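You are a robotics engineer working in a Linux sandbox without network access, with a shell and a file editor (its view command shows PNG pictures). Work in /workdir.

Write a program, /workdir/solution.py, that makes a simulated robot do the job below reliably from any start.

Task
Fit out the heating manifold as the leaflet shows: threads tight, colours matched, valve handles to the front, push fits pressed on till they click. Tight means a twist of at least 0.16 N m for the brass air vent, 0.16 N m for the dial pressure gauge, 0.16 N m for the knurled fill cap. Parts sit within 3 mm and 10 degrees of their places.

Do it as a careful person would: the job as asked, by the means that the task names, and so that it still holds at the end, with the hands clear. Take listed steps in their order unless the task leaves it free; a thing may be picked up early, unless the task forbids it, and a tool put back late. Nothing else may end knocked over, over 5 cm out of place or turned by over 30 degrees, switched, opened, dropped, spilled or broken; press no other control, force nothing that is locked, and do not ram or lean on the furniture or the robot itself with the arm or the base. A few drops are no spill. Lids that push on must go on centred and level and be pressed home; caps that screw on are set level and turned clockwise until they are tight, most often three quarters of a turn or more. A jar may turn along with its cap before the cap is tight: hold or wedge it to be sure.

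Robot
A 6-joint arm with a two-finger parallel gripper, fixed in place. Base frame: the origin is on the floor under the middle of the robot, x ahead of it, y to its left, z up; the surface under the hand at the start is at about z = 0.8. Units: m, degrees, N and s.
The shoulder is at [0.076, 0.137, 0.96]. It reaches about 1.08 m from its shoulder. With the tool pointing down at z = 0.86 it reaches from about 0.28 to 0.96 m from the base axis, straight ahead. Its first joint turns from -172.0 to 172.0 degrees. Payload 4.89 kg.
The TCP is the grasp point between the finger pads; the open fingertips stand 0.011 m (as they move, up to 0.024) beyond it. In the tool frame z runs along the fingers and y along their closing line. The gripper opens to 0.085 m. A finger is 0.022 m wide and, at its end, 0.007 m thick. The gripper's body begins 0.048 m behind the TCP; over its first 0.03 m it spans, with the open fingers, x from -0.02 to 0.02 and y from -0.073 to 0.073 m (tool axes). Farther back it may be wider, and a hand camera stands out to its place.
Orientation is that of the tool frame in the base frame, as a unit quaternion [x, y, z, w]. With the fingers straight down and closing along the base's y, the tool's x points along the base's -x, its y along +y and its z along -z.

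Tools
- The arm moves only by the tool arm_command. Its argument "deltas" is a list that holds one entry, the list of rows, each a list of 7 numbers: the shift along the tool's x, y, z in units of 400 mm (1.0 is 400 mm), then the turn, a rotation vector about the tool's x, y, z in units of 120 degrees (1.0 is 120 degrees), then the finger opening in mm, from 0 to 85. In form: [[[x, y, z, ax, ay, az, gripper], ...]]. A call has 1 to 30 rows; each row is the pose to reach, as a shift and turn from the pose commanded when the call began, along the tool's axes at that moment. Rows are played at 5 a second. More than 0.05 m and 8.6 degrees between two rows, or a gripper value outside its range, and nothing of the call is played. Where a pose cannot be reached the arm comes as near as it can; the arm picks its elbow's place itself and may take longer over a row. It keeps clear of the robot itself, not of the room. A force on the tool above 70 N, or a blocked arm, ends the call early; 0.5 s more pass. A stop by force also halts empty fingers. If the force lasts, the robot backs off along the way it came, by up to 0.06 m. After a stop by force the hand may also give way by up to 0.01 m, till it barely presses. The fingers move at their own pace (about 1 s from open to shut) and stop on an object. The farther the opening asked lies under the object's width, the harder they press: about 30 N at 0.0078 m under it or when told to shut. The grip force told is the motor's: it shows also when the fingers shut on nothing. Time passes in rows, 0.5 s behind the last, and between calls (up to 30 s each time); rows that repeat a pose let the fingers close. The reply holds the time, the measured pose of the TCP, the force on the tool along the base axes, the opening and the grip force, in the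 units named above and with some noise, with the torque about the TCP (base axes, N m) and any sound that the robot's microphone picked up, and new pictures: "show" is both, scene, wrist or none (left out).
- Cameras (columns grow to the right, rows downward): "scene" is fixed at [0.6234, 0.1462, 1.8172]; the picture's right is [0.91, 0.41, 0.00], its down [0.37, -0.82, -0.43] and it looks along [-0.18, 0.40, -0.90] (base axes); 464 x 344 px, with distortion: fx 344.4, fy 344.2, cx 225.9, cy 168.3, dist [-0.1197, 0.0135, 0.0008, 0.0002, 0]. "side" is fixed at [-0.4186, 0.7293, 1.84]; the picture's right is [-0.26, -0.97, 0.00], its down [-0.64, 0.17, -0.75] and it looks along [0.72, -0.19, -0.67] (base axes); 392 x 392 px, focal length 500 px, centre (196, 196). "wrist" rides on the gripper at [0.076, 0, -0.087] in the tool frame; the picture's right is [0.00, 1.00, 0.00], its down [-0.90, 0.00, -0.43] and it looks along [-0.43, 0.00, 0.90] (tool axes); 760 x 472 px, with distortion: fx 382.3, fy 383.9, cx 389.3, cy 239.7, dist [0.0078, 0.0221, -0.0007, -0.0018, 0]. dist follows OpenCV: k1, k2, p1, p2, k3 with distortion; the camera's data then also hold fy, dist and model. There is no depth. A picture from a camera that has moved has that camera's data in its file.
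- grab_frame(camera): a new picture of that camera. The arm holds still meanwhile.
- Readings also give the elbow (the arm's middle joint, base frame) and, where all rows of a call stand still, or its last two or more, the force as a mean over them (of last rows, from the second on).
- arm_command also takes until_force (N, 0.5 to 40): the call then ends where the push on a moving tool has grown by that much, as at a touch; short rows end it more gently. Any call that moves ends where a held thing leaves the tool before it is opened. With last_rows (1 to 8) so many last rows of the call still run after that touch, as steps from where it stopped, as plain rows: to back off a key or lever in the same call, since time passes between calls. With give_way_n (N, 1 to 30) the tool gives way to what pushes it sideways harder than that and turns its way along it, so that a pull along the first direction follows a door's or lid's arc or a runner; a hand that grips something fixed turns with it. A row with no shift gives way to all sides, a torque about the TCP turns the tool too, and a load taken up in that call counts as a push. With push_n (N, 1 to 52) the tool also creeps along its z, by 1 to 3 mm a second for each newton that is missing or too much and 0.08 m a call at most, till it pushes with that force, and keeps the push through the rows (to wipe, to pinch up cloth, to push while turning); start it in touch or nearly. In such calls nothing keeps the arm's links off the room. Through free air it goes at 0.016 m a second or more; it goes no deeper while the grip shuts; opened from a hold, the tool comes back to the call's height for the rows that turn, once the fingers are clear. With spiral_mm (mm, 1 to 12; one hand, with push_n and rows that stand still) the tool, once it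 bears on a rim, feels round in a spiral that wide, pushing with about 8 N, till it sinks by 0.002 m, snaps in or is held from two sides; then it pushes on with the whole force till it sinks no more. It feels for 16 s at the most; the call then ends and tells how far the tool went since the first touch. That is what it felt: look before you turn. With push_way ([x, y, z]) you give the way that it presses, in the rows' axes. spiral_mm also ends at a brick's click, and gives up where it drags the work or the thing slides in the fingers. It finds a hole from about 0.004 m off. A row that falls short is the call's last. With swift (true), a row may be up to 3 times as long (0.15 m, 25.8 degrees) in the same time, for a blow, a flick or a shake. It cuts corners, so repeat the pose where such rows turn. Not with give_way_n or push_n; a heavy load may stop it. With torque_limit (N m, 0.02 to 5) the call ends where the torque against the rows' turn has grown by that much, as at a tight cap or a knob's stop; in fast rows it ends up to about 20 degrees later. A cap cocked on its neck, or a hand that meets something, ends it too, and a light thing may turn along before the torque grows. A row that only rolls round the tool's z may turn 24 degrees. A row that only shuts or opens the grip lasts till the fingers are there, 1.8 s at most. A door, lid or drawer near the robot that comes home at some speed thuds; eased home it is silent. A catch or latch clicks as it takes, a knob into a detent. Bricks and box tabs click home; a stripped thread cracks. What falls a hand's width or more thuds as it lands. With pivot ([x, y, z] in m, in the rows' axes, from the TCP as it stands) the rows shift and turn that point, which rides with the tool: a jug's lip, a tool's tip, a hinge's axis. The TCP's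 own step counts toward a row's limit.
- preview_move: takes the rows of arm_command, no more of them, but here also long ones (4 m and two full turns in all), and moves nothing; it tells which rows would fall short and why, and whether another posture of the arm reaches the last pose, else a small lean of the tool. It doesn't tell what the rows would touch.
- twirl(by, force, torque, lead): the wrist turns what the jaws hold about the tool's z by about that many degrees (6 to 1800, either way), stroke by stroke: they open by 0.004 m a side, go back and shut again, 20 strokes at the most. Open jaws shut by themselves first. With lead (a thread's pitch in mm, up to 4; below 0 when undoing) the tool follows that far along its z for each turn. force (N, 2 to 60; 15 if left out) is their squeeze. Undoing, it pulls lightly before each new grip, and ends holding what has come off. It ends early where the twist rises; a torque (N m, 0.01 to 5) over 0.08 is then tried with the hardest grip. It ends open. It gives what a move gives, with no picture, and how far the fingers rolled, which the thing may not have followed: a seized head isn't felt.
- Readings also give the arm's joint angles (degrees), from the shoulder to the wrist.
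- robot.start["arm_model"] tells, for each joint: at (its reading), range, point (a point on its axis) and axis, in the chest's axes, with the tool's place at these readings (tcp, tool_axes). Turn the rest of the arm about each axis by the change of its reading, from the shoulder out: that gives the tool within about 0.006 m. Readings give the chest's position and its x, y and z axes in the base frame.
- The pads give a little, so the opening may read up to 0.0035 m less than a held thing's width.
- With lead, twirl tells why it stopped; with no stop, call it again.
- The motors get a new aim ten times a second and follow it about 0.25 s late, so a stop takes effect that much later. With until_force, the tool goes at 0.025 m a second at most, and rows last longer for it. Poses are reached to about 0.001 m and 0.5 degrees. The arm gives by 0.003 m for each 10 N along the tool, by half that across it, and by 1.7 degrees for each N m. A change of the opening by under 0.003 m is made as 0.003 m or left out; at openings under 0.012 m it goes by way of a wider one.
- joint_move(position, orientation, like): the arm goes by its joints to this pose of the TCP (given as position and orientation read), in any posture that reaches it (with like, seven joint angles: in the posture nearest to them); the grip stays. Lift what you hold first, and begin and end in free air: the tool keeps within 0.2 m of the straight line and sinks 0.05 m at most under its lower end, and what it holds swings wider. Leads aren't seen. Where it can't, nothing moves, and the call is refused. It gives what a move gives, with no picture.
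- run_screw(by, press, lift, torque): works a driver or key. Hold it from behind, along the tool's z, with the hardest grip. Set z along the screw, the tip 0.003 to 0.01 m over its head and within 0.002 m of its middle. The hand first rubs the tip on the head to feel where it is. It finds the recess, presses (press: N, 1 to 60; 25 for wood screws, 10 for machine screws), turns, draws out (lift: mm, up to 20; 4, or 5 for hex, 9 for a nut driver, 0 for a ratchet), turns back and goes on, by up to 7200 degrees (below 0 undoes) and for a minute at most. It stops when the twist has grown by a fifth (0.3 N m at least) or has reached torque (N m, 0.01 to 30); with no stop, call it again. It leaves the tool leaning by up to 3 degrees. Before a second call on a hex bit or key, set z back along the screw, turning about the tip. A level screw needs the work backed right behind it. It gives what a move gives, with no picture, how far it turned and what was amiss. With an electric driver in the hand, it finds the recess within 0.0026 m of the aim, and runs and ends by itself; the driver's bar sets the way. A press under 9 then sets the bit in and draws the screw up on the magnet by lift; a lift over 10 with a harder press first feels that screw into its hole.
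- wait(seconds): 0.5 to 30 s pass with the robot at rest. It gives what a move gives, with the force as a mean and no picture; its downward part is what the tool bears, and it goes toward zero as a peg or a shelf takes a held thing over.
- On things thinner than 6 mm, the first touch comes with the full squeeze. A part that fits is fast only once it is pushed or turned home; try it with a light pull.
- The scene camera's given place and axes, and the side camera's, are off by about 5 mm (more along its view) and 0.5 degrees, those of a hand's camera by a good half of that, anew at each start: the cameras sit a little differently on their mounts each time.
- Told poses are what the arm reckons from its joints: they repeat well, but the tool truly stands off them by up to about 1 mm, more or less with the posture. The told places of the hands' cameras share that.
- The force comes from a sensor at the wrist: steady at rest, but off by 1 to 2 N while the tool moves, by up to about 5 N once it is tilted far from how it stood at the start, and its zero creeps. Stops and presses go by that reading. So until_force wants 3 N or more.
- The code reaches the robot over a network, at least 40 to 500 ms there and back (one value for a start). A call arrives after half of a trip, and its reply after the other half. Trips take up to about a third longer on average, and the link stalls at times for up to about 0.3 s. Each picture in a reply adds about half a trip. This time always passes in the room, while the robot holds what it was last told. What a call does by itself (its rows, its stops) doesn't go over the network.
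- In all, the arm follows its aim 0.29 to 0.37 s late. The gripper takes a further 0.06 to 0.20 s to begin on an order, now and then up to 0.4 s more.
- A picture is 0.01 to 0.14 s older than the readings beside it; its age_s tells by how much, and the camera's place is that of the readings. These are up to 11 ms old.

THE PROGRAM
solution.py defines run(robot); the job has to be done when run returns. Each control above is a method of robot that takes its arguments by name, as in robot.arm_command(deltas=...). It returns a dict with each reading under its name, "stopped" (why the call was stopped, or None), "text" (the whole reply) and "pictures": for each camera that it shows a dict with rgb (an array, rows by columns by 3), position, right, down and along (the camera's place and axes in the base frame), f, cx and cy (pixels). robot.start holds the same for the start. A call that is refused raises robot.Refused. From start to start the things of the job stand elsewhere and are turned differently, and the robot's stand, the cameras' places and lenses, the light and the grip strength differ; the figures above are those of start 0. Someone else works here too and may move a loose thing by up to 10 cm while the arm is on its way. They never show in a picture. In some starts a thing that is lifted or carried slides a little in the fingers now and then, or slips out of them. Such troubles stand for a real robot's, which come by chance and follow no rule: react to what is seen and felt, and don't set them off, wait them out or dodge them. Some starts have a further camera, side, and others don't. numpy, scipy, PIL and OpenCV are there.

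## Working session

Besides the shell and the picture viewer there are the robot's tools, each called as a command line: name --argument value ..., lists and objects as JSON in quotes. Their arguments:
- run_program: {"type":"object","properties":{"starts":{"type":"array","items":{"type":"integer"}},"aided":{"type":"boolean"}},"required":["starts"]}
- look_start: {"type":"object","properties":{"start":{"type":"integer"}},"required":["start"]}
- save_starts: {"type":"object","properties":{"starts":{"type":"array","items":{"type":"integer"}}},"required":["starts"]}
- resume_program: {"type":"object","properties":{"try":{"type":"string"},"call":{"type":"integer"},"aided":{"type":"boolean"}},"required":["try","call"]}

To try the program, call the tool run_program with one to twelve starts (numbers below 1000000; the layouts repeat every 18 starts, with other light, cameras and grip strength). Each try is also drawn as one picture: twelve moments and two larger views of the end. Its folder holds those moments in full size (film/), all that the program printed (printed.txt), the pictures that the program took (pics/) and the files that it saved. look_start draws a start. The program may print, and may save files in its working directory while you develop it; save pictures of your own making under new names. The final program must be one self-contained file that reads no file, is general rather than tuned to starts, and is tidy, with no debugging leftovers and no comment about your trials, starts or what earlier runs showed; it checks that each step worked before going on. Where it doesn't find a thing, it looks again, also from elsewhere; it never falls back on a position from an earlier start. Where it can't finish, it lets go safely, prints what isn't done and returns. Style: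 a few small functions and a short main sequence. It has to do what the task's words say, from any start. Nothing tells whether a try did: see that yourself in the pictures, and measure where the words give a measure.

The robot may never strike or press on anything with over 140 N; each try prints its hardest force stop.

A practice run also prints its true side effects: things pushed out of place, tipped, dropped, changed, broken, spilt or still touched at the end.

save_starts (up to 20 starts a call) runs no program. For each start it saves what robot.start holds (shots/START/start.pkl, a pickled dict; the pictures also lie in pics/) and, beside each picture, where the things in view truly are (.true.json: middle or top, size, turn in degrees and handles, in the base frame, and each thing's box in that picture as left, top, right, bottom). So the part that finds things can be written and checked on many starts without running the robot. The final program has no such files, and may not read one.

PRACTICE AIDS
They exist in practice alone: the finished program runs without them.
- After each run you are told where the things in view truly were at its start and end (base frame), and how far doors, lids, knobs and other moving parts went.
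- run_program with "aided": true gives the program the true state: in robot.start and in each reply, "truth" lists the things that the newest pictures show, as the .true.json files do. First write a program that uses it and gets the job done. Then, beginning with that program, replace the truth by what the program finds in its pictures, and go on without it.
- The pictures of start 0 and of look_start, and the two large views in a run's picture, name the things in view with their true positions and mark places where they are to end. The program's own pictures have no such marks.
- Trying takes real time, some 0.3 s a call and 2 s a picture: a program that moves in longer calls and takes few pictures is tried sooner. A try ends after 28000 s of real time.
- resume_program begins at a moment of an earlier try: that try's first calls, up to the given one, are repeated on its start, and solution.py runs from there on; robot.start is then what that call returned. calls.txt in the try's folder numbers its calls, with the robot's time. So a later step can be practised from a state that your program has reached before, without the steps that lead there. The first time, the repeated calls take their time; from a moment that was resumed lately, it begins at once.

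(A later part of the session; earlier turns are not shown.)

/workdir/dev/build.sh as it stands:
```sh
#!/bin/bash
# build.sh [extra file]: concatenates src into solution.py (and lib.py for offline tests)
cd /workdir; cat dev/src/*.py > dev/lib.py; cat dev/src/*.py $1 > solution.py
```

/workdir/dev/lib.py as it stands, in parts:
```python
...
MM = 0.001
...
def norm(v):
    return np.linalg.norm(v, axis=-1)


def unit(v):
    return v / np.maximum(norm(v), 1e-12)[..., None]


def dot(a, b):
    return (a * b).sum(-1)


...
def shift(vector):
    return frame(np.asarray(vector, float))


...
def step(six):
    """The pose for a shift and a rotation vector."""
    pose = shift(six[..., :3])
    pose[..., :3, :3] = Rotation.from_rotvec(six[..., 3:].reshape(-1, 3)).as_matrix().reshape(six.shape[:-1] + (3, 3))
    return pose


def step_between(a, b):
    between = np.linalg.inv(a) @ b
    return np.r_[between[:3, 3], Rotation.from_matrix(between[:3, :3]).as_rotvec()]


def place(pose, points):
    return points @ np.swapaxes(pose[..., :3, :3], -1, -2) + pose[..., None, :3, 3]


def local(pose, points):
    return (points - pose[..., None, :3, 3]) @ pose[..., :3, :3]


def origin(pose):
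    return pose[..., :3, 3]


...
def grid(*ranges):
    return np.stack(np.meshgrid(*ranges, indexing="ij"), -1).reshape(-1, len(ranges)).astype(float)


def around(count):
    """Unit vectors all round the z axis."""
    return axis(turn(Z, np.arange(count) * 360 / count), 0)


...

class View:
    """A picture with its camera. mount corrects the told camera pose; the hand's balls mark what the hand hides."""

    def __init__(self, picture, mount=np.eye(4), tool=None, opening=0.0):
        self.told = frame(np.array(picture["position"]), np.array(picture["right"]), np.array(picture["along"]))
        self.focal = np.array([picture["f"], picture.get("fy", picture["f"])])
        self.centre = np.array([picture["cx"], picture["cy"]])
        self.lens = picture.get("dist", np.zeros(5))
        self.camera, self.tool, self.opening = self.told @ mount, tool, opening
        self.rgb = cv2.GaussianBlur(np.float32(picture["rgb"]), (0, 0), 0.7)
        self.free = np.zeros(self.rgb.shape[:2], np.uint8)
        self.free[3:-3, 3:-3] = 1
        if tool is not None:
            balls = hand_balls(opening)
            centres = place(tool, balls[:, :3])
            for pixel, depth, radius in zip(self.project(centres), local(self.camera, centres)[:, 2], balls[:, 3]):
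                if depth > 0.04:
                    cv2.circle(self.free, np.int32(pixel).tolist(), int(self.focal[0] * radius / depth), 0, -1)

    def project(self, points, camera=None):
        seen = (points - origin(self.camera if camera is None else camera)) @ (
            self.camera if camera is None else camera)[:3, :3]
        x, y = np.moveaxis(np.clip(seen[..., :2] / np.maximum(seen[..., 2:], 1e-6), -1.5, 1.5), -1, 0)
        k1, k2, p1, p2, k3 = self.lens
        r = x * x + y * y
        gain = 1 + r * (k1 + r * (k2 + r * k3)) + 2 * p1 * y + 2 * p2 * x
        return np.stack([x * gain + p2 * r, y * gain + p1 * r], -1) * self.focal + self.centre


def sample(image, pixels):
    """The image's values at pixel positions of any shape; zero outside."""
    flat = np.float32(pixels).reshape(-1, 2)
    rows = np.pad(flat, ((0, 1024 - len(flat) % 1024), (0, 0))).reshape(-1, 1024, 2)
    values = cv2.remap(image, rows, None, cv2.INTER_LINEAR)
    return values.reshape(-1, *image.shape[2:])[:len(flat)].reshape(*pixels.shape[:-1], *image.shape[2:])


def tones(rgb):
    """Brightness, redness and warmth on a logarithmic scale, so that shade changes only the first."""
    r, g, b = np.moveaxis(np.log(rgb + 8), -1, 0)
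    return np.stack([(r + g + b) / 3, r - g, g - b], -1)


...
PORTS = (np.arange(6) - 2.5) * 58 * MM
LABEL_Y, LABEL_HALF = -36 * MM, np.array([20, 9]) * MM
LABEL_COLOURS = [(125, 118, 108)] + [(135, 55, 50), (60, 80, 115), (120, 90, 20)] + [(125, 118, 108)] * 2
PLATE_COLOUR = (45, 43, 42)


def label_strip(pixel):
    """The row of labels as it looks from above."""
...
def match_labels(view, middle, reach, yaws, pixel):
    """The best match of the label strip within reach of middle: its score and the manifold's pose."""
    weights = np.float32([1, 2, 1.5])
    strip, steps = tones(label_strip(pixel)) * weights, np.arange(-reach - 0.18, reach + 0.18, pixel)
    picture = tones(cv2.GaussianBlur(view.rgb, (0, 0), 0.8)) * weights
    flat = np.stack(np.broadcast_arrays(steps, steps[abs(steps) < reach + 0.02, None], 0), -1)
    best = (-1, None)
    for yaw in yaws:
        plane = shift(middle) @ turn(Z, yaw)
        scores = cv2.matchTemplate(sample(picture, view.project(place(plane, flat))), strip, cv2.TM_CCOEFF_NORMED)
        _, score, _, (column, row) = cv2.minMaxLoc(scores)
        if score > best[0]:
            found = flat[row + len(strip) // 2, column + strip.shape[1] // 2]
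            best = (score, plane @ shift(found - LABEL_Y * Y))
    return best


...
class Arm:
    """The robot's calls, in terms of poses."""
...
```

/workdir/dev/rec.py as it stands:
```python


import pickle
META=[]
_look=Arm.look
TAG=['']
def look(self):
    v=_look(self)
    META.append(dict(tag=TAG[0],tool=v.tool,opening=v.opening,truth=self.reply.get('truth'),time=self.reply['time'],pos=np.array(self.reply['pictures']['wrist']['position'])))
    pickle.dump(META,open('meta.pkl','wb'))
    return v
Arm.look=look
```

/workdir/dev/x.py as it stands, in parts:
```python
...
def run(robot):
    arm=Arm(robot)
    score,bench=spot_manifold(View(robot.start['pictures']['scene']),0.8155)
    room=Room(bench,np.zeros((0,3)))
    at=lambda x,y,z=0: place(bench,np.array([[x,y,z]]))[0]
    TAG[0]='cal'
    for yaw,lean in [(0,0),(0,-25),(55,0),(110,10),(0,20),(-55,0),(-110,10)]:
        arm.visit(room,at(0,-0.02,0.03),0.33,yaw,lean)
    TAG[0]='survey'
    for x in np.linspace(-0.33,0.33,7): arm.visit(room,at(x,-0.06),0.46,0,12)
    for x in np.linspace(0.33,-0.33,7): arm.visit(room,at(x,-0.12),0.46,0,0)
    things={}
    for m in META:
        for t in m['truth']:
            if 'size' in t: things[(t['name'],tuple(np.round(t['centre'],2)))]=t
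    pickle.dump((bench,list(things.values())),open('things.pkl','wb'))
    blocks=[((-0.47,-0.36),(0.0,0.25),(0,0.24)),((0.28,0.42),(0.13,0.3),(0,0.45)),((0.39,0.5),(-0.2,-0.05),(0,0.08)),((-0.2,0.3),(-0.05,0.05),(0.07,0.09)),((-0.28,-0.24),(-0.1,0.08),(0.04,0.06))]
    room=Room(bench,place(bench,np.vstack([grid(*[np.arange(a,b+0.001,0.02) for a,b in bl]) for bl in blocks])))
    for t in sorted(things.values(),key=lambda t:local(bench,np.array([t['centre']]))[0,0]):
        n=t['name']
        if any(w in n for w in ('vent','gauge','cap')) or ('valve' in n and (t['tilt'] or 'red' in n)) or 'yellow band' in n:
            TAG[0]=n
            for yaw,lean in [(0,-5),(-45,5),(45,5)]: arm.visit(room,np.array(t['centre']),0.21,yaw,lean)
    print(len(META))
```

View /workdir/v/a.png

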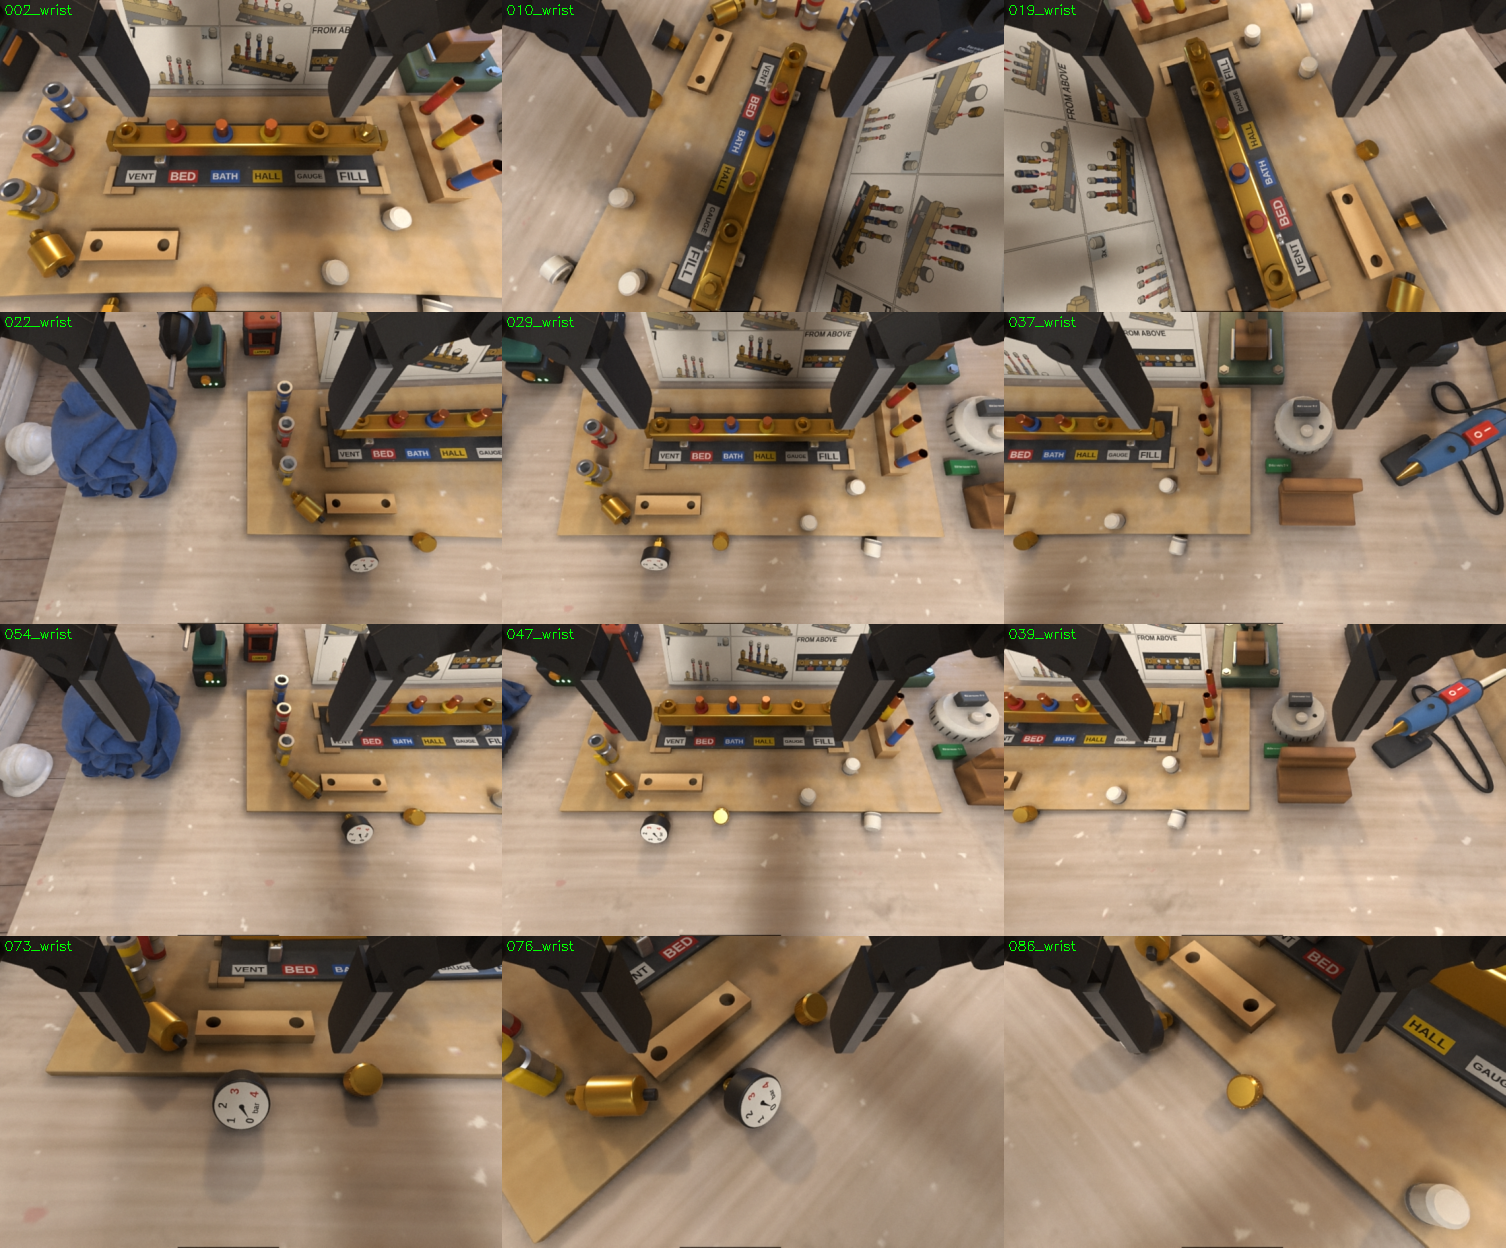

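```bash
cd /workdir; sed -i 's/at(x,-0.06),0.46,0,12/at(x,-0.09),0.46,0,14/; s/at(x,-0.12),0.46,0,0)/at(x,0.03,0.06),0.47,0,-14)/; s/\[(0,-5),(-45,5),(45,5)\]/[(-35,0),(35,0)]/' dev/x.py; dev/build.sh dev/x.py
```

```text
(no output)
```

run_program --starts '[3,5,7,9,10,12,13,22]' --aided true

```text
start 3: the program ran to its end; ended at 138 s after 74 calls; force stops 0; side effects: none; picture: runs/008_start3/film.png
truly, at the start (base frame, m): brass air vent middle [0.244, 0.371, 0.816], turned -133.0 degrees; dial pressure gauge middle [0.212, 0.549, 0.822], turned -42.0 degrees; knurled fill cap middle [0.509, 0.396, 0.817], turned -29.0 degrees; red push fit valve middle [0.321, 0.693, 0.822], turned 22.0 degrees; blue push fit valve middle [0.386, 0.757, 0.839], turned -45.0 degrees; yellow push fit valve middle [0.288, 0.658, 0.839], turned -45.0 degrees; red banded pipe tail middle [0.746, 0.386, 0.854], turned -45.0 degrees; blue banded pipe tail middle [0.668, 0.308, 0.854], turned -45.0 degrees; yellow banded pipe tail middle [0.707, 0.347, 0.854], turned -45.0 degrees; white push fit cap middle [0.412, 0.333, 0.813], turned -6.0 degrees; white push fit cap middle [0.574, 0.303, 0.822], turned -45.0 degrees; white push fit cap middle [0.587, 0.245, 0.822], turned -9.0 degrees; heating manifold middle [0.527, 0.527, 0.851], turned -45.0 degrees; manifold kit board middle [0.502, 0.502, 0.819], turned -45.0 degrees; drill driver chuck middle [0.266, 0.847, 1.007], turned to -0.0 degrees (shut 0.0, open 360.0); manifold leaflet middle [0.716, 0.668, 0.933], turned -45.0 degrees
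truly, at the end (base frame, m): brass air vent middle [0.244, 0.371, 0.816], turned -133.0 degrees; dial pressure gauge middle [0.212, 0.549, 0.822], turned -42.0 degrees; knurled fill cap middle [0.509, 0.396, 0.817], turned -29.0 degrees; red push fit valve middle [0.321, 0.693, 0.822], turned 22.0 degrees; blue push fit valve middle [0.386, 0.757, 0.839], turned -45.0 degrees; yellow push fit valve middle [0.288, 0.658, 0.839], turned -45.0 degrees; red banded pipe tail middle [0.746, 0.386, 0.854], turned -45.0 degrees; blue banded pipe tail middle [0.668, 0.308, 0.854], turned -45.0 degrees; yellow banded pipe tail middle [0.707, 0.347, 0.854], turned -45.0 degrees; white push fit cap middle [0.412, 0.333, 0.813], turned -6.0 degrees; white push fit cap middle [0.574, 0.303, 0.822], turned -45.0 degrees; white push fit cap middle [0.587, 0.245, 0.822], turned -9.0 degrees; green block battery middle [0.757, 0.22, 0.808], turned -45.0 degrees; arbor press ram middle [0.887, 0.421, 0.99], slid to -0.0 (shut 0.0, open 0.04); smoke detector test button middle [0.833, 0.225, 0.834], slid to -0.0 (shut 0.0, open 0.004); grey block battery middle [0.863, 0.255, 0.839], turned -45.0 degrees
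truly, parts that move: drill driver chuck turns from 0 (shut) to 360 (open) degrees: -0 at the start, -0 to -0 on the way, -0 at the end; arbor press ram slides from 0 (shut) to 40 (open) mm: -0 at the start, -0 to -0 on the way, -0 at the end; drill driver battery release button slides from 0 (shut) to 4 (open) mm: -0 at the start, -0 to -0 on the way, -0 at the end; arbor press lever turns from 0 (shut) to 100 (open) degrees: -0 at the start, -0 to -0 on the way, -0 at the end; glue gun switch turns from -8 (shut) to 8 (open) degrees: -8 at the start, -8 to -8 on the way, -8 at the end; smoke detector test button slides from 0 (shut) to 4 (open) mm: -0 at the start, -0 to -0 on the way, -0 at the end; drill driver trigger slides from 0 (shut) to 8 (open) mm: -0 at the start, -0 to -0 on the way, -0 at the end; drill driver direction switch slides from 0 (shut) to 8 (open) mm: 0 at the start, 0 to 0 on the way, 0 at the end
37

start 5: the program ran to its end; ended at 153 s after 74 calls; force stops 0; side effects: none; picture: runs/008_start5/film.png
truly, at the start (base frame, m): brass air vent middle [0.509, 0.578, 0.844], turned -145.0 degrees; dial pressure gauge middle [0.358, 0.746, 0.831], turned 168.0 degrees; knurled fill cap middle [0.572, 0.476, 0.817], turned -157.0 degrees; red push fit valve middle [0.479, 0.779, 0.839], turned -45.0 degrees; blue push fit valve middle [0.528, 0.828, 0.839], turned -45.0 degrees; yellow push fit valve middle [0.429, 0.729, 0.839], turned -45.0 degrees; red banded pipe tail middle [0.887, 0.456, 0.854], turned -45.0 degrees; blue banded pipe tail middle [0.81, 0.378, 0.854], turned -45.0 degrees; yellow banded pipe tail middle [0.849, 0.417, 0.854], turned -45.0 degrees; white push fit cap middle [0.569,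 0.404, 0.812], turned 135.0 degrees; white push fit cap middle [0.759, 0.39, 0.822], turned 0.0 degrees; white push fit cap middle [0.688, 0.293, 0.812], turned -48.0 degrees
truly, at the end (base frame, m): brass air vent middle [0.509, 0.578, 0.844], turned -145.0 degrees; dial pressure gauge middle [0.358, 0.746, 0.831], turned 168.0 degrees; knurled fill cap middle [0.572, 0.476, 0.817], turned -157.0 degrees; red push fit valve middle [0.479, 0.779, 0.839], turned -45.0 degrees; blue push fit valve middle [0.528, 0.828, 0.839], turned -45.0 degrees; yellow push fit valve middle [0.429, 0.729, 0.839], turned -45.0 degrees; red banded pipe tail middle [0.887, 0.456, 0.854], turned -45.0 degrees; blue banded pipe tail middle [0.81, 0.378, 0.854], turned -45.0 degrees; yellow banded pipe tail middle [0.849, 0.417, 0.854], turned -45.0 degrees; white push fit cap middle [0.569, 0.404, 0.812], turned 135.0 degrees; white push fit cap middle [0.759, 0.39, 0.822], turned 0.0 degrees; white push fit cap middle [0.688, 0.293, 0.812], turned -48.0 degrees; green block battery middle [0.898, 0.29, 0.808], turned -45.0 degrees; arbor press ram middle [1.029, 0.491, 0.99], slid to -0.0 (shut 0.0, open 0.04); smoke detector test button middle [0.974, 0.296, 0.834], slid to -0.0 (shut 0.0, open 0.004); grey block battery middle [1.004, 0.325, 0.839], turned -45.0 degrees
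truly, parts that move: arbor press ram slides from 0 (shut) to 40 (open) mm: -0 at the start, -0 to -0 on the way, -0 at the end; drill driver chuck turns from 0 (shut) to 360 (open) degrees: -0 at the start, -0 to -0 on the way, -0 at the end; drill driver direction switch slides from 0 (shut) to 8 (open) mm: 0 at the start, 0 to 0 on the way, 0 at the end; drill driver trigger slides from 0 (shut) to 8 (open) mm: -0 at the start, -0 to -0 on the way, -0 at the end; smoke detector test button slides from 0 (shut) to 4 (open) mm: -0 at the start, -0 to -0 on the way, -0 at the end; glue gun switch turns from -8 (shut) to 8 (open) degrees: -8 at the start, -8 to -8 on the way, -8 at the end; arbor press lever turns from 0 (shut) to 100 (open) degrees: -0 at the start, -0 to -0 on the way, -0 at the end; drill driver battery release button slides from 0 (shut) to 4 (open) mm: -0 at the start, -0 to -0 on the way, -0 at the end
37

start 7: the program ran to its end; ended at 150 s after 74 calls; force stops 0; side effects: none; picture: runs/008_start7/film.png
truly, at the start (base frame, m): brass air vent middle [0.353, 0.519, 0.825], turned 65.0 degrees; dial pressure gauge middle [0.368, 0.439, 0.833], turned -45.0 degrees; knurled fill cap middle [0.38, 0.376, 0.817], turned 24.0 degrees; red push fit valve middle [0.337, 0.637, 0.839], turned -45.0 degrees; blue push fit valve middle [0.387, 0.687, 0.839], turned -45.0 degrees; yellow push fit valve middle [0.288, 0.588, 0.839], turned -45.0 degrees; red banded pipe tail middle [0.746, 0.315, 0.854], turned -45.0 degrees; blue banded pipe tail middle [0.668, 0.237, 0.854], turned -45.0 degrees; yellow banded pipe tail middle [0.707, 0.276, 0.854], turned -45.0 degrees; white push fit cap middle [0.513, 0.304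, 0.822], turned 130.0 degrees; white push fit cap middle [0.585, 0.227, 0.822], turned 128.0 degrees; white push fit cap middle [0.606, 0.131, 0.822], turned 28.0 degrees; oak moulding middle [0.75, 0.057, 0.84], turned -45.0 degrees; green block battery middle [0.757, 0.149, 0.808], turned -45.0 degrees; smoke detector test button middle [0.833, 0.154, 0.834], slid to -0.0 (shut 0.0, open 0.004); grey block battery middle [0.863, 0.184, 0.839], turned -45.0 degrees
truly, at the end (base frame, m): brass air vent middle [0.353, 0.519, 0.825], turned 65.0 degrees; dial pressure gauge middle [0.368, 0.439, 0.833], turned -45.0 degrees; knurled fill cap middle [0.38, 0.376, 0.817], turned 24.0 degrees; red push fit valve middle [0.337, 0.637, 0.839], turned -45.0 degrees; blue push fit valve middle [0.387, 0.687, 0.839], turned -45.0 degrees; yellow push fit valve middle [0.288, 0.588, 0.839], turned -45.0 degrees; red banded pipe tail middle [0.746, 0.315, 0.854], turned -45.0 degrees; blue banded pipe tail middle [0.668, 0.237, 0.854], turned -45.0 degrees; yellow banded pipe tail middle [0.707, 0.276, 0.854], turned -45.0 degrees; white push fit cap middle [0.513, 0.304, 0.822], turned 130.0 degrees; white push fit cap middle [0.585, 0.227, 0.822], turned 128.0 degrees; white push fit cap middle [0.606, 0.131, 0.822], turned 28.0 degrees; oak moulding middle [0.75, 0.057, 0.84], turned -45.0 degrees; green block battery middle [0.757, 0.149, 0.808], turned -45.0 degrees; smoke detector test button middle [0.833, 0.154, 0.834], slid to -0.0 (shut 0.0, open 0.004); smoke detector middle [0.848, 0.17, 0.815], turned -45.0 degrees
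truly, parts that move: smoke detector test button slides from 0 (shut) to 4 (open) mm: -0 at the start, -0 to -0 on the way, -0 at the end; arbor press ram slides from 0 (shut) to 40 (open) mm: -0 at the start, -0 to -0 on the way, -0 at the end; drill driver chuck turns from 0 (shut) to 360 (open) degrees: -0 at the start, -0 to -0 on the way, -0 at the end; drill driver battery release button slides from 0 (shut) to 4 (open) mm: -0 at the start, -0 to -0 on the way, -0 at the end; arbor press lever turns from 0 (shut) to 100 (open) degrees: -0 at the start, -0 to -0 on the way, -0 at the end; glue gun switch turns from -8 (shut) to 8 (open) degrees: -8 at the start, -8 to -8 on the way, -8 at the end; drill driver trigger slides from 0 (shut) to 8 (open) mm: -0 at the start, -0 to -0 on the way, -0 at the end; drill driver direction switch slides from 0 (shut) to 8 (open) mm: 0 at the start, 0 to 0 on the way, 0 at the end
37

start 9: the program ran to its end; ended at 168 s after 74 calls; force stops 0; side effects: none; picture: runs/008_start9/film.png
truly, at the start (base frame, m): brass air vent middle [0.09, 0.851, 0.816], turned 98.0 degrees; dial pressure gauge middle [0.276, 0.514, 0.831], turned -86.0 degrees; knurled fill cap middle [0.376, 0.448, 0.817], turned -40.0 degrees; red push fit valve middle [0.231, 0.743, 0.839], turned -45.0 degrees; blue push fit valve middle [0.28, 0.793, 0.839], turned -45.0 degrees; yellow push fit valve middle [0.181, 0.694, 0.839], turned -45.0 degrees; red banded pipe tail middle [0.64, 0.421, 0.854], turned -45.0 degrees; blue banded pipe tail middle [0.562, 0.343, 0.854], turned -45.0 degrees; yellow banded pipe tail middle [0.601, 0.382, 0.854], turned -45.0 degrees; white push fit cap middle [0.366, 0.314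, 0.813], turned -171.0 degrees; white push fit cap middle [0.435, 0.274, 0.812], turned 137.0 degrees; white push fit cap middle [0.456, 0.194, 0.813], turned -161.0 degrees; oak moulding middle [0.643, 0.163, 0.84], turned -45.0 degrees; green block battery middle [0.65, 0.255, 0.808], turned -45.0 degrees; glue gun switch middle [0.827, 0.092, 0.949], turned to -8.0 degrees (shut -8.0, open 8.0); smoke detector test button middle [0.727, 0.261, 0.834], slid to -0.0 (shut 0.0, open 0.004)
truly, at the end (base frame, m): brass air vent middle [0.09, 0.851, 0.816], turned 98.0 degrees; dial pressure gauge middle [0.276, 0.514, 0.831], turned -86.0 degrees; knurled fill cap middle [0.376, 0.448, 0.817], turned -40.0 degrees; red push fit valve middle [0.231, 0.743, 0.839], turned -45.0 degrees; blue push fit valve middle [0.28, 0.793, 0.839], turned -45.0 degrees; yellow push fit valve middle [0.181, 0.694, 0.839], turned -45.0 degrees; red banded pipe tail middle [0.64, 0.421, 0.854], turned -45.0 degrees; blue banded pipe tail middle [0.562, 0.343, 0.854], turned -45.0 degrees; yellow banded pipe tail middle [0.601, 0.382, 0.854], turned -45.0 degrees; white push fit cap middle [0.366, 0.314, 0.813], turned -171.0 degrees; white push fit cap middle [0.435, 0.274, 0.812], turned 137.0 degrees; white push fit cap middle [0.456, 0.194, 0.813], turned -161.0 degrees; oak moulding middle [0.643, 0.163, 0.84], turned -45.0 degrees; green block battery middle [0.65, 0.255, 0.808], turned -45.0 degrees; smoke detector test button middle [0.727, 0.261, 0.834], slid to -0.0 (shut 0.0, open 0.004); smoke detector middle [0.742, 0.276, 0.815], turned -45.0 degrees
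truly, parts that move: glue gun switch turns from -8 (shut) to 8 (open) degrees: -8 at the start, -8 to -8 on the way, -8 at the end; smoke detector test button slides from 0 (shut) to 4 (open) mm: -0 at the start, -0 to -0 on the way, -0 at the end; drill driver chuck turns from 0 (shut) to 360 (open) degrees: -0 at the start, -0.2 to -0 on the way, -0.2 at the end; arbor press ram slides from 0 (shut) to 40 (open) mm: -0 at the start, -0 to -0 on the way, -0 at the end; drill driver battery release button slides from 0 (shut) to 4 (open) mm: -0 at the start, -0 to -0 on the way, -0 at the end; arbor press lever turns from 0 (shut) to 100 (open) degrees: -0 at the start, -0 to -0 on the way, -0 at the end; drill driver trigger slides from 0 (shut) to 8 (open) mm: -0 at the start, -0 to -0 on the way, -0 at the end; drill driver direction switch slides from 0 (shut) to 8 (open) mm: 0 at the start, 0 to 0 on the way, 0 at the end
37

start 10: the program ran to its end; ended at 140 s after 74 calls; force stops 0; side effects: none; picture: runs/008_start10/film.png
truly, at the start (base frame, m): brass air vent middle [0.166, 0.59, 0.816], turned -149.0 degrees; dial pressure gauge middle [0.274, 0.928, 0.822], turned -131.0 degrees; knurled fill cap middle [0.351, 0.44, 0.808], turned 37.0 degrees; red push fit valve middle [0.302, 0.814, 0.839], turned -45.0 degrees; blue push fit valve middle [0.351, 0.864, 0.839], turned -45.0 degrees; yellow push fit valve middle [0.252, 0.764, 0.839], turned -45.0 degrees; red banded pipe tail middle [0.71, 0.492, 0.854], turned -45.0 degrees; blue banded pipe tail middle [0.633, 0.414, 0.854], turned -45.0 degrees; yellow banded pipe tail middle [0.672, 0.453, 0.854], turned -45.0 degrees; white push fit cap middle [0.422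, 0.417, 0.813], turned -51.0 degrees; white push fit cap middle [0.553, 0.432, 0.822], turned -148.0 degrees; white push fit cap middle [0.582, 0.325, 0.822], turned -83.0 degrees; oak moulding middle [0.714, 0.234, 0.84], turned -45.0 degrees; green block battery middle [0.721, 0.326, 0.808], turned -45.0 degrees; smoke detector test button middle [0.797, 0.331, 0.834], slid to -0.0 (shut 0.0, open 0.004); manifold kit board middle [0.466, 0.608, 0.819], turned -45.0 degrees
truly, at the end (base frame, m): brass air vent middle [0.166, 0.59, 0.816], turned -149.0 degrees; dial pressure gauge middle [0.274, 0.928, 0.822], turned -131.0 degrees; knurled fill cap middle [0.351, 0.44, 0.808], turned 37.0 degrees; red push fit valve middle [0.302, 0.814, 0.839], turned -45.0 degrees; blue push fit valve middle [0.351, 0.864, 0.839], turned -45.0 degrees; yellow push fit valve middle [0.252, 0.764, 0.839], turned -45.0 degrees; red banded pipe tail middle [0.71, 0.492, 0.854], turned -45.0 degrees; blue banded pipe tail middle [0.633, 0.414, 0.854], turned -45.0 degrees; yellow banded pipe tail middle [0.672, 0.453, 0.854], turned -45.0 degrees; white push fit cap middle [0.422, 0.417, 0.813], turned -51.0 degrees; white push fit cap middle [0.553, 0.432, 0.822], turned -148.0 degrees; white push fit cap middle [0.582, 0.325, 0.822], turned -83.0 degrees; oak moulding middle [0.714, 0.234, 0.84], turned -45.0 degrees; green block battery middle [0.721, 0.326, 0.808], turned -45.0 degrees; smoke detector test button middle [0.797, 0.331, 0.834], slid to -0.0 (shut 0.0, open 0.004); smoke detector middle [0.813, 0.347, 0.815], turned -45.0 degrees
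truly, parts that move: smoke detector test button slides from 0 (shut) to 4 (open) mm: -0 at the start, -0 to -0 on the way, -0 at the end; drill driver chuck turns from 0 (shut) to 360 (open) degrees: -0 at the start, -0 to -0 on the way, -0 at the end; arbor press ram slides from 0 (shut) to 40 (open) mm: -0 at the start, -0 to -0 on the way, -0 at the end; drill driver battery release button slides from 0 (shut) to 4 (open) mm: -0 at the start, -0 to -0 on the way, -0 at the end; drill driver trigger slides from 0 (shut) to 8 (open) mm: -0 at the start, -0 to -0 on the way, -0 at the end; arbor press lever turns from 0 (shut) to 100 (open) degrees: -0 at the start, -0 to -0 on the way, -0 at the end; glue gun switch turns from -8 (shut) to 8 (open) degrees: -8 at the start, -8 to -8 on the way, -8 at the end; drill driver direction switch slides from 0 (shut) to 8 (open) mm: 0 at the start, 0 to 0 on the way, 0 at the end
37

start 12: the program ran to its end; ended at 154 s after 78 calls; force stops 0; side effects: none; picture: runs/008_start12/film.png
truly, at the start (base frame, m): brass air vent middle [0.415, 0.726, 0.825], turned -3.0 degrees; dial pressure gauge middle [0.513, 0.462, 0.831], turned 168.0 degrees; knurled fill cap middle [0.581, 0.306, 0.817], turned -47.0 degrees; red push fit valve middle [0.443, 0.672, 0.839], turned -45.0 degrees; blue push fit valve middle [0.466, 0.738, 0.82], turned 163.0 degrees; yellow push fit valve middle [0.394, 0.623, 0.839], turned -45.0 degrees; red banded pipe tail middle [0.852, 0.35, 0.854], turned -45.0 degrees; blue banded pipe tail middle [0.774, 0.272, 0.854], turned -45.0 degrees; yellow banded pipe tail middle [0.813, 0.311, 0.854], turned -45.0 degrees; white push fit cap middle [0.5, 0.314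, 0.813], turned 39.0 degrees; white push fit cap middle [0.702, 0.305, 0.822], turned -104.0 degrees; white push fit cap middle [0.794, 0.141, 0.812], turned 48.0 degrees
truly, at the end (base frame, m): brass air vent middle [0.415, 0.726, 0.825], turned -3.0 degrees; dial pressure gauge middle [0.513, 0.462, 0.831], turned 168.0 degrees; knurled fill cap middle [0.581, 0.306, 0.817], turned -47.0 degrees; red push fit valve middle [0.443, 0.672, 0.839], turned -45.0 degrees; blue push fit valve middle [0.466, 0.738, 0.82], turned 163.0 degrees; yellow push fit valve middle [0.394, 0.623, 0.839], turned -45.0 degrees; red banded pipe tail middle [0.852, 0.35, 0.854], turned -45.0 degrees; blue banded pipe tail middle [0.774, 0.272, 0.854], turned -45.0 degrees; yellow banded pipe tail middle [0.813, 0.311, 0.854], turned -45.0 degrees; white push fit cap middle [0.5, 0.314, 0.813], turned 39.0 degrees; white push fit cap middle [0.702, 0.305, 0.822], turned -104.0 degrees; white push fit cap middle [0.794, 0.141, 0.812], turned 48.0 degrees; oak moulding middle [0.856, 0.092, 0.84], turned -45.0 degrees; green block battery middle [0.863, 0.184, 0.808], turned -45.0 degrees; smoke detector test button middle [0.939, 0.19, 0.834], slid to -0.0 (shut 0.0, open 0.004); smoke detector middle [0.955, 0.205, 0.815], turned -45.0 degrees
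truly, parts that move: drill driver chuck turns from 0 (shut) to 360 (open) degrees: -0 at the start, -0 to -0 on the way, -0 at the end; arbor press ram slides from 0 (shut) to 40 (open) mm: -0 at the start, -0 to -0 on the way, -0 at the end; drill driver trigger slides from 0 (shut) to 8 (open) mm: -0 at the start, -0 to -0 on the way, -0 at the end; arbor press lever turns from 0 (shut) to 100 (open) degrees: -0 at the start, -0 to -0 on the way, -0 at the end; glue gun switch turns from -8 (shut) to 8 (open) degrees: -8 at the start, -8 to -8 on the way, -8 at the end; smoke detector test button slides from 0 (shut) to 4 (open) mm: -0 at the start, -0 to -0 on the way, -0 at the end; drill driver direction switch slides from 0 (shut) to 8 (open) mm: 0 at the start, 0 to 0 on the way, 0 at the end; drill driver battery release button slides from 0 (shut) to 4 (open) mm: -0 at the start, -0 to -0 on the way, -0 at the end
39

start 13: the program ran to its end; ended at 148 s after 78 calls; force stops 0; side effects: none; picture: runs/008_start13/film.png
truly, at the start (base frame, m): brass air vent middle [0.367, 0.627, 0.825], turned -42.0 degrees; dial pressure gauge middle [0.277, 0.687, 0.831], turned -90.0 degrees; knurled fill cap middle [0.477, 0.334, 0.808], turned 149.0 degrees; red push fit valve middle [0.373, 0.743, 0.839], turned -45.0 degrees; blue push fit valve middle [0.422, 0.793, 0.839], turned -45.0 degrees; yellow push fit valve middle [0.356, 0.693, 0.822], turned 143.0 degrees; red banded pipe tail middle [0.781, 0.421, 0.854], turned -45.0 degrees; blue banded pipe tail middle [0.704, 0.343, 0.854], turned -45.0 degrees; yellow banded pipe tail middle [0.742, 0.382, 0.854], turned -45.0 degrees; white push fit cap middle [0.384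, 0.453, 0.813], turned -125.0 degrees; white push fit cap middle [0.554, 0.254, 0.813], turned -96.0 degrees; white push fit cap middle [0.651, 0.31, 0.822], turned 132.0 degrees; heating manifold middle [0.562, 0.562, 0.851], turned -45.0 degrees; manifold kit board middle [0.537, 0.537, 0.819], turned -45.0 degrees
truly, at the end (base frame, m): brass air vent middle [0.367, 0.627, 0.825], turned -42.0 degrees; dial pressure gauge middle [0.277, 0.687, 0.831], turned -90.0 degrees; knurled fill cap middle [0.477, 0.334, 0.808], turned 149.0 degrees; red push fit valve middle [0.373, 0.743, 0.839], turned -45.0 degrees; blue push fit valve middle [0.422, 0.793, 0.839], turned -45.0 degrees; yellow push fit valve middle [0.356, 0.693, 0.822], turned 143.0 degrees; red banded pipe tail middle [0.781, 0.421, 0.854], turned -45.0 degrees; blue banded pipe tail middle [0.704, 0.343, 0.854], turned -45.0 degrees; yellow banded pipe tail middle [0.742, 0.382, 0.854], turned -45.0 degrees; white push fit cap middle [0.384, 0.453, 0.813], turned -125.0 degrees; white push fit cap middle [0.554, 0.254, 0.813], turned -96.0 degrees; white push fit cap middle [0.651, 0.31, 0.822], turned 132.0 degrees; green block battery middle [0.792, 0.255, 0.808], turned -45.0 degrees; arbor press ram middle [0.923, 0.456, 0.99], slid to -0.0 (shut 0.0, open 0.04); smoke detector test button middle [0.868, 0.26, 0.834], slid to -0.0 (shut 0.0, open 0.004); grey block battery middle [0.898, 0.29, 0.839], turned -45.0 degrees
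truly, parts that move: arbor press ram slides from 0 (shut) to 40 (open) mm: -0 at the start, -0 to -0 on the way, -0 at the end; drill driver chuck turns from 0 (shut) to 360 (open) degrees: -0 at the start, -0 to -0 on the way, -0 at the end; drill driver battery release button slides from 0 (shut) to 4 (open) mm: -0 at the start, -0 to -0 on the way, -0 at the end; arbor press lever turns from 0 (shut) to 100 (open) degrees: -0 at the start, -0 to -0 on the way, -0 at the end; glue gun switch turns from -8 (shut) to 8 (open) degrees: -8 at the start, -8 to -8 on the way, -8 at the end; smoke detector test button slides from 0 (shut) to 4 (open) mm: -0 at the start, -0 to -0 on the way, -0 at the end; drill driver trigger slides from 0 (shut) to 8 (open) mm: -0 at the start, -0 to -0 on the way, -0 at the end; drill driver direction switch slides from 0 (shut) to 8 (open) mm: 0 at the start, 0 to 0 on the way, 0 at the end
39

start 22: the program ran to its end; ended at 165 s after 74 calls; force stops 0; side effects: none; picture: runs/008_start22/film.png
truly, at the start (base frame, m): brass air vent middle [0.427, 0.735, 0.825], turned 173.0 degrees; dial pressure gauge middle [0.405, 0.419, 0.831], turned 104.0 degrees; knurled fill cap middle [0.56, 0.301, 0.817], turned 171.0 degrees; red push fit valve middle [0.408, 0.637, 0.839], turned -45.0 degrees; blue push fit valve middle [0.457, 0.687, 0.839], turned -45.0 degrees; yellow push fit valve middle [0.358, 0.588, 0.839], turned -45.0 degrees; red banded pipe tail middle [0.817, 0.315, 0.854], turned -45.0 degrees; blue banded pipe tail middle [0.739, 0.237, 0.854], turned -45.0 degrees; yellow banded pipe tail middle [0.778, 0.276, 0.854], turned -45.0 degrees; white push fit cap middle [0.49, 0.268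, 0.813], turned 168.0 degrees; white push fit cap middle [0.684, 0.241, 0.822], turned 150.0 degrees; white push fit cap middle [0.717, 0.075, 0.812], turned -164.0 degrees
truly, at the end (base frame, m): brass air vent middle [0.427, 0.735, 0.825], turned 173.0 degrees; dial pressure gauge middle [0.405, 0.419, 0.831], turned 104.0 degrees; knurled fill cap middle [0.56, 0.301, 0.817], turned 171.0 degrees; red push fit valve middle [0.408, 0.637, 0.839], turned -45.0 degrees; blue push fit valve middle [0.457, 0.687, 0.839], turned -45.0 degrees; yellow push fit valve middle [0.358, 0.588, 0.839], turned -45.0 degrees; red banded pipe tail middle [0.817, 0.315, 0.854], turned -45.0 degrees; blue banded pipe tail middle [0.739, 0.237, 0.854], turned -45.0 degrees; yellow banded pipe tail middle [0.778, 0.276, 0.854], turned -45.0 degrees; white push fit cap middle [0.49, 0.268, 0.813], turned 168.0 degrees; white push fit cap middle [0.684, 0.241, 0.822], turned 150.0 degrees; white push fit cap middle [0.717, 0.075, 0.812], turned -164.0 degrees; oak moulding middle [0.82, 0.057, 0.84], turned -45.0 degrees; green block battery middle [0.827, 0.149, 0.808], turned -45.0 degrees; smoke detector test button middle [0.904, 0.155, 0.834], slid to -0.0 (shut 0.0, open 0.004); smoke detector middle [0.919, 0.17, 0.815], turned -45.0 degrees
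truly, parts that move: drill driver chuck turns from 0 (shut) to 360 (open) degrees: -0 at the start, -0 to -0 on the way, -0 at the end; arbor press ram slides from 0 (shut) to 40 (open) mm: -0 at the start, -0 to -0 on the way, -0 at the end; drill driver trigger slides from 0 (shut) to 8 (open) mm: -0 at the start, -0 to -0 on the way, -0 at the end; arbor press lever turns from 0 (shut) to 100 (open) degrees: -0 at the start, -0 to -0 on the way, -0 at the end; smoke detector test button slides from 0 (shut) to 4 (open) mm: -0 at the start, -0 to -0 on the way, -0 at the end; glue gun switch turns from -8 (shut) to 8 (open) degrees: -8 at the start, -8 to -8 on the way, -8 at the end; drill driver direction switch slides from 0 (shut) to 8 (open) mm: 0 at the start, 0 to 0 on the way, 0 at the end; drill driver battery release button slides from 0 (shut) to 4 (open) mm: -0 at the start, -0 to -0 on the way, -0 at the end
37
```

```bash
cd /workdir; ls runs
```

```text
002_start1
003_start8
004_start8
005_start8
006_start8
007_start14
008_start10
008_start12
008_start13
008_start22
008_start3
008_start5
008_start7
008_start9
```

```bash
cd /workdir
python3 - <<'EOF'
p='/workdir/dev/src/20_view.py'
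s=open(p).read()
a=s.index('    def project'); b=s.index('        x, y = np.moveaxis(np.clip')
s=s[:a]+'''    def project(self, points):
        return self.pixels((points - origin(self.camera)) @ self.camera[:3, :3])

    def pixels(self, seen):
        """Where points in the camera's frame show in the picture."""
'''+s[b:]
s+='''

def edges_near(view, points, tangents, reach):
    """For points of an outline: the edge pixels next to them, the outline's normals there and the edges' strength."""
    pixels = view.project(points)
    along = unit(view.project(points + tangents * 1e-4) - pixels)
    across, offsets = along[:, ::-1] * [1, -1], np.arange(-reach - 0.8, reach + 0.81, 0.2)
    line = pixels[:, None] + across[:, None] * offsets[:, None]
    profile = sum(sample(view.tones, line + k * along[:, None]) for k in (-1, 0, 1)) / 3
    strength, offsets = norm((profile[:, 8:] - profile[:, :-8]) * CONTRAST), offsets[4:-4]
    peaks = (strength >= np.roll(strength, 1, 1)) & (strength >= np.roll(strength, -1, 1))
    peaks[:, [0, -1]] = False
    best = np.argmax(peaks * np.sqrt(strength) * np.exp(-(offsets / reach) ** 2), 1)
    strength = (peaks * strength)[np.arange(len(best)), best] * sample(view.free, pixels)
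    return pixels + across * offsets[best, None], across, strength


def fit(views, outline, pose, spread, reaches, mount=None):
    """Moves a model until its outline lies on the edges in the views; with mount, corrects the camera's mount too.

    spread says how far (m, radians, in the model's frame) the pose may be off. Returns the pose, the mount and the
    share of the outline that lies on edges.
    """
    start = np.eye(4) if mount is None else mount
    spread = np.r_[spread, np.full(6, 1e-9) if mount is None else np.repeat([3 * MM, 0.006], 3)]
    change, nudges = np.zeros(12), np.vstack([np.zeros(12), 1e-5 * np.eye(12)])
    for reach in reaches:
        trials = change + nudges
        poses, slopes, misses, weights, shown = pose @ step(trials[:, :6]), [], [], [], 0
        for view in views:
            if mount is not None:
                view.camera = view.told @ start @ step(change[6:])
            points, tangents = outline(local(poses[0], origin(view.camera)[None])[0])
            shown += sample(view.free, view.project(place(poses[0], points))).sum()
            edge, across, strength = edges_near(view, place(poses[0], points), tangents @ poses[0, :3, :3].T, reach)
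            cameras = view.camera @ step(-change[6:]) @ step(trials[:, 6:])
            miss = dot(view.pixels(local(cameras, place(poses, points))) - edge, across)
            slopes.append((miss[1:] - miss[0]).T / 1e-5 * spread)
            misses.append(miss[0])
            weights.append(np.clip((strength - 0.03) / 0.1, 0, 1))
        slopes, misses, weights = map(np.concatenate, (slopes, misses, weights))
        move = np.zeros(12)
        for _ in range(4):
            trust = weights / (1 + ((misses + slopes @ move) / max(0.5, reach / 4)) ** 2) ** 2 / max(1, reach / 2) ** 2
            move = -np.linalg.solve(slopes.T * trust @ slopes + np.eye(12), slopes.T * trust @ misses + change / spread)
        change = change + move * spread
    support = (weights * (abs(misses + slopes @ move) < 0.8)).sum() / max(shown, 20)
    return pose @ step(change[:6]), start @ step(change[6:]), support
'''
s=s.replace('''        self.free = np''','''        self.tones = tones(self.rgb)
        self.free = np''').replace('''class View:''','''CONTRAST = np.float32([1, 2, 1.5])  # how much a step in each of the three tones counts


class View:''').replace("pictures\n\nCONTRAST","pictures\n\nCONTRAST")
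open(p,'w').write(s)
p='/workdir/dev/src/30_manifold.py'
s=open(p).read()
s=s.replace("    weights = np.float32([1, 2, 1.5])\n","").replace("* weights","* CONTRAST")
s+='''

def manifold_outline(eye):
    """Points and tangents on the labels' borders and on the rims of the ports."""
    x, y = np.linspace(-0.85, 0.85, 8), np.linspace(-0.7, 0.7, 4)
    border = np.vstack([grid(x, [-1, 1], [0]), grid([-1, 1], y, [0])]) * [*LABEL_HALF, 0] + LABEL_Y * Y
    sides = np.repeat([X, Y], [16, 8], 0)
    points, tangents = [], []
    for port, rims in zip(PORTS, RIMS):
        hidden = border[:, 1] + (eye[1] - border[:, 1]) * 0.05 / eye[2] > -0.017
        points.append(border[~hidden] + port * X)
        tangents.append(sides[~hidden])
        for height, radius in rims:
            points.append(around(20) * radius + [port, 0, height])
            tangents.append(np.cross(Z, around(20)))
    return np.vstack(points), np.vstack(tangents)
'''
s=s.replace('''PLATE_COLOUR = (45, 43, 42)
''','''PLATE_COLOUR = (45, 43, 42)
BOSS, STUB = np.array([(62.9, 12), (62.9, 6.8)]) * MM, np.array([(76, 7.5), (56.9, 12.3)]) * MM  # (height, radius)
RIMS = [BOSS, STUB, STUB, STUB, BOSS, []]
''')
open(p,'w').write(s)
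EOF
dev/build.sh; cd dev; cat > data.py <<'EOF'
from lib import *
import pickle,json,glob,os,time
def load(run,mount=np.eye(4)):
    d='/workdir/runs/'+run
    meta=pickle.load(open(d+'/meta.pkl','rb'))
    F=sorted(glob.glob(d+'/pics/*_wrist.png'),key=lambda f:int(os.path.basename(f).split('_')[0]))[1:]
    out=[]
    for m,f in zip(meta,F):
        p=json.load(open(f[:-4]+'.json')); assert abs(np.array(p['position'])-m['pos']).max()<1e-3,(f,)
        p['rgb']=cv2.imread(f)[...,::-1].copy()
        v=View(p,m.get('mount',mount),m['tool'],m['opening']); v.tag=m['tag']; v.file=f; v.meta=m; v.raw=p['rgb']; out.append(v)
    return out
RUNS=['007_start14']+['008_start%d'%i for i in (3,5,7,9,10,12,13,22)]
def things(run): return pickle.load(open(f'/workdir/runs/{run}/things.pkl','rb'))
def calibrated(run):
    bench,mount=pickle.load(open(f'/workdir/runs/{run}/cal.pkl','rb'))
    return load(run,mount),bench
def yaw(T): return np.degrees(np.arctan2(T[1,0],T[0,0]))
np.set_printoptions(precision=3,suppress=True,linewidth=200)
EOF
cat > t_cal.py <<'EOF'
from data import *
for run in RUNS:
    V=load(run); bench,T=things(run); t=time.time()
    M=[np.array(x['centre']) for x in T if x['name']=='heating manifold'][0]
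    sc,b=match_labels(V[0],origin(bench@shift(LABEL_Y*Y)),0.03,yaw(bench)+np.arange(-3,3.1,0.5),1*MM)
    res=[]
    for W in ([v for v in V if v.tag=='cal'],[v for v in V if v.tag in('cal','survey')]):
        P,mount,sup=fit(W,manifold_outline,b,[0.005,0.005,0.005,1e-9,1e-9,0.02],[8,8,6,5,4,3,2,2,2],np.eye(4))
        s=step_between(np.eye(4),mount)
        print(run,round(sc,2),'pos',((origin(P)-[M[0],M[1],0.8155])*1000).round(1),round(yaw(P),2),'mount',(s[:3]*1000).round(1),np.degrees(s[3:]).round(2),round(sup,2),round(time.time()-t,1))
    pickle.dump((P,mount),open(f'../runs/{run}/cal.pkl','wb'))
EOF
python3 t_cal.py
```

```text
007_start14 0.87 pos [-0.7  1.1  0.3] -45.01 mount [-2.3  3.6  2.6] [-0.03  0.03 -0.03] 0.69 0.6
007_start14 0.87 pos [-0.9  1.   0.4] -44.89 mount [-3.2  2.3  3. ] [-0.28  0.21 -0.14] 0.62 1.9
008_start3 0.87 pos [-1.2 -5.5 -2.4] -45.11 mount [-2.1  0.6  4.5] [-0.01  0.15  0.35] 0.47 0.5
008_start3 0.87 pos [-1.2 -5.4 -2.8] -45.04 mount [-1.7  0.4  4.9] [-0.05  0.11  0.27] 0.56 1.9
008_start5 0.88 pos [ 1.4 -5.8 -1.7] -45.26 mount [-1.3 -1.9  2.2] [-0.43  0.22  0.13] 0.56 0.6
008_start5 0.88 pos [ 1.2 -5.  -1.2] -44.97 mount [-0.6 -1.5  2.4] [-0.51  0.23 -0.06] 0.66 1.9
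008_start7 0.9 pos [0.2 0.6 0.5] -45.09 mount [ 1.6 -0.1 -3.5] [0.14 0.07 0.05] 0.74 0.6
008_start7 0.9 pos [0.2 0.7 0.3] -44.98 mount [ 1.3 -1.8 -3.4] [-0.16  0.15 -0.03] 0.71 1.8
008_start9 0.85 pos [0.  0.3 0.5] -45.03 mount [-1.2  2.   3.8] [0.16 0.28 0.11] 0.74 0.5
008_start9 0.85 pos [-0.   0.3 -0.2] -44.95 mount [-1.9  1.4  5. ] [0.09 0.41 0.07] 0.74 1.8
008_start10 0.85 pos [-0.7 -0.6 -0. ] -44.73 mount [1.6 2.2 1.8] [-0.03  0.36  0.26] 0.67 0.5
008_start10 0.85 pos [-0.7 -0.6 -0.4] -44.96 mount [2.4 2.1 2.4] [-0.02  0.22  0.46] 0.67 1.7
008_start12 0.88 pos [-0.5  0.5  0.8] -45.01 mount [-1.   0.2  1.5] [-0.04 -0.41 -0.09] 0.77 0.5
008_start12 0.88 pos [-0.5  0.4  0.2] -45.04 mount [-0.8 -1.   2.1] [-0.24 -0.45 -0.06] 0.72 1.7
008_start13 0.88 pos [-1.1 -1.6  0. ] -44.95 mount [ 1.   2.3 -0.8] [0.19 0.15 0.29] 0.75 0.5
008_start13 0.88 pos [-1.1 -1.8 -0.1] -45.07 mount [1.3 1.5 0.1] [0.06 0.1  0.42] 0.71 1.8
008_start22 0.89 pos [-0.1  1.5 -0.1] -45.03 mount [-2.1  2.5 -2.6] [ 0.01 -0.01  0.09] 0.62 0.6
008_start22 0.89 pos [-0.4  1.1  0.5] -44.88 mount [-1.5  0.1 -2.2] [-0.45 -0.16 -0.07] 0.62 1.9
```

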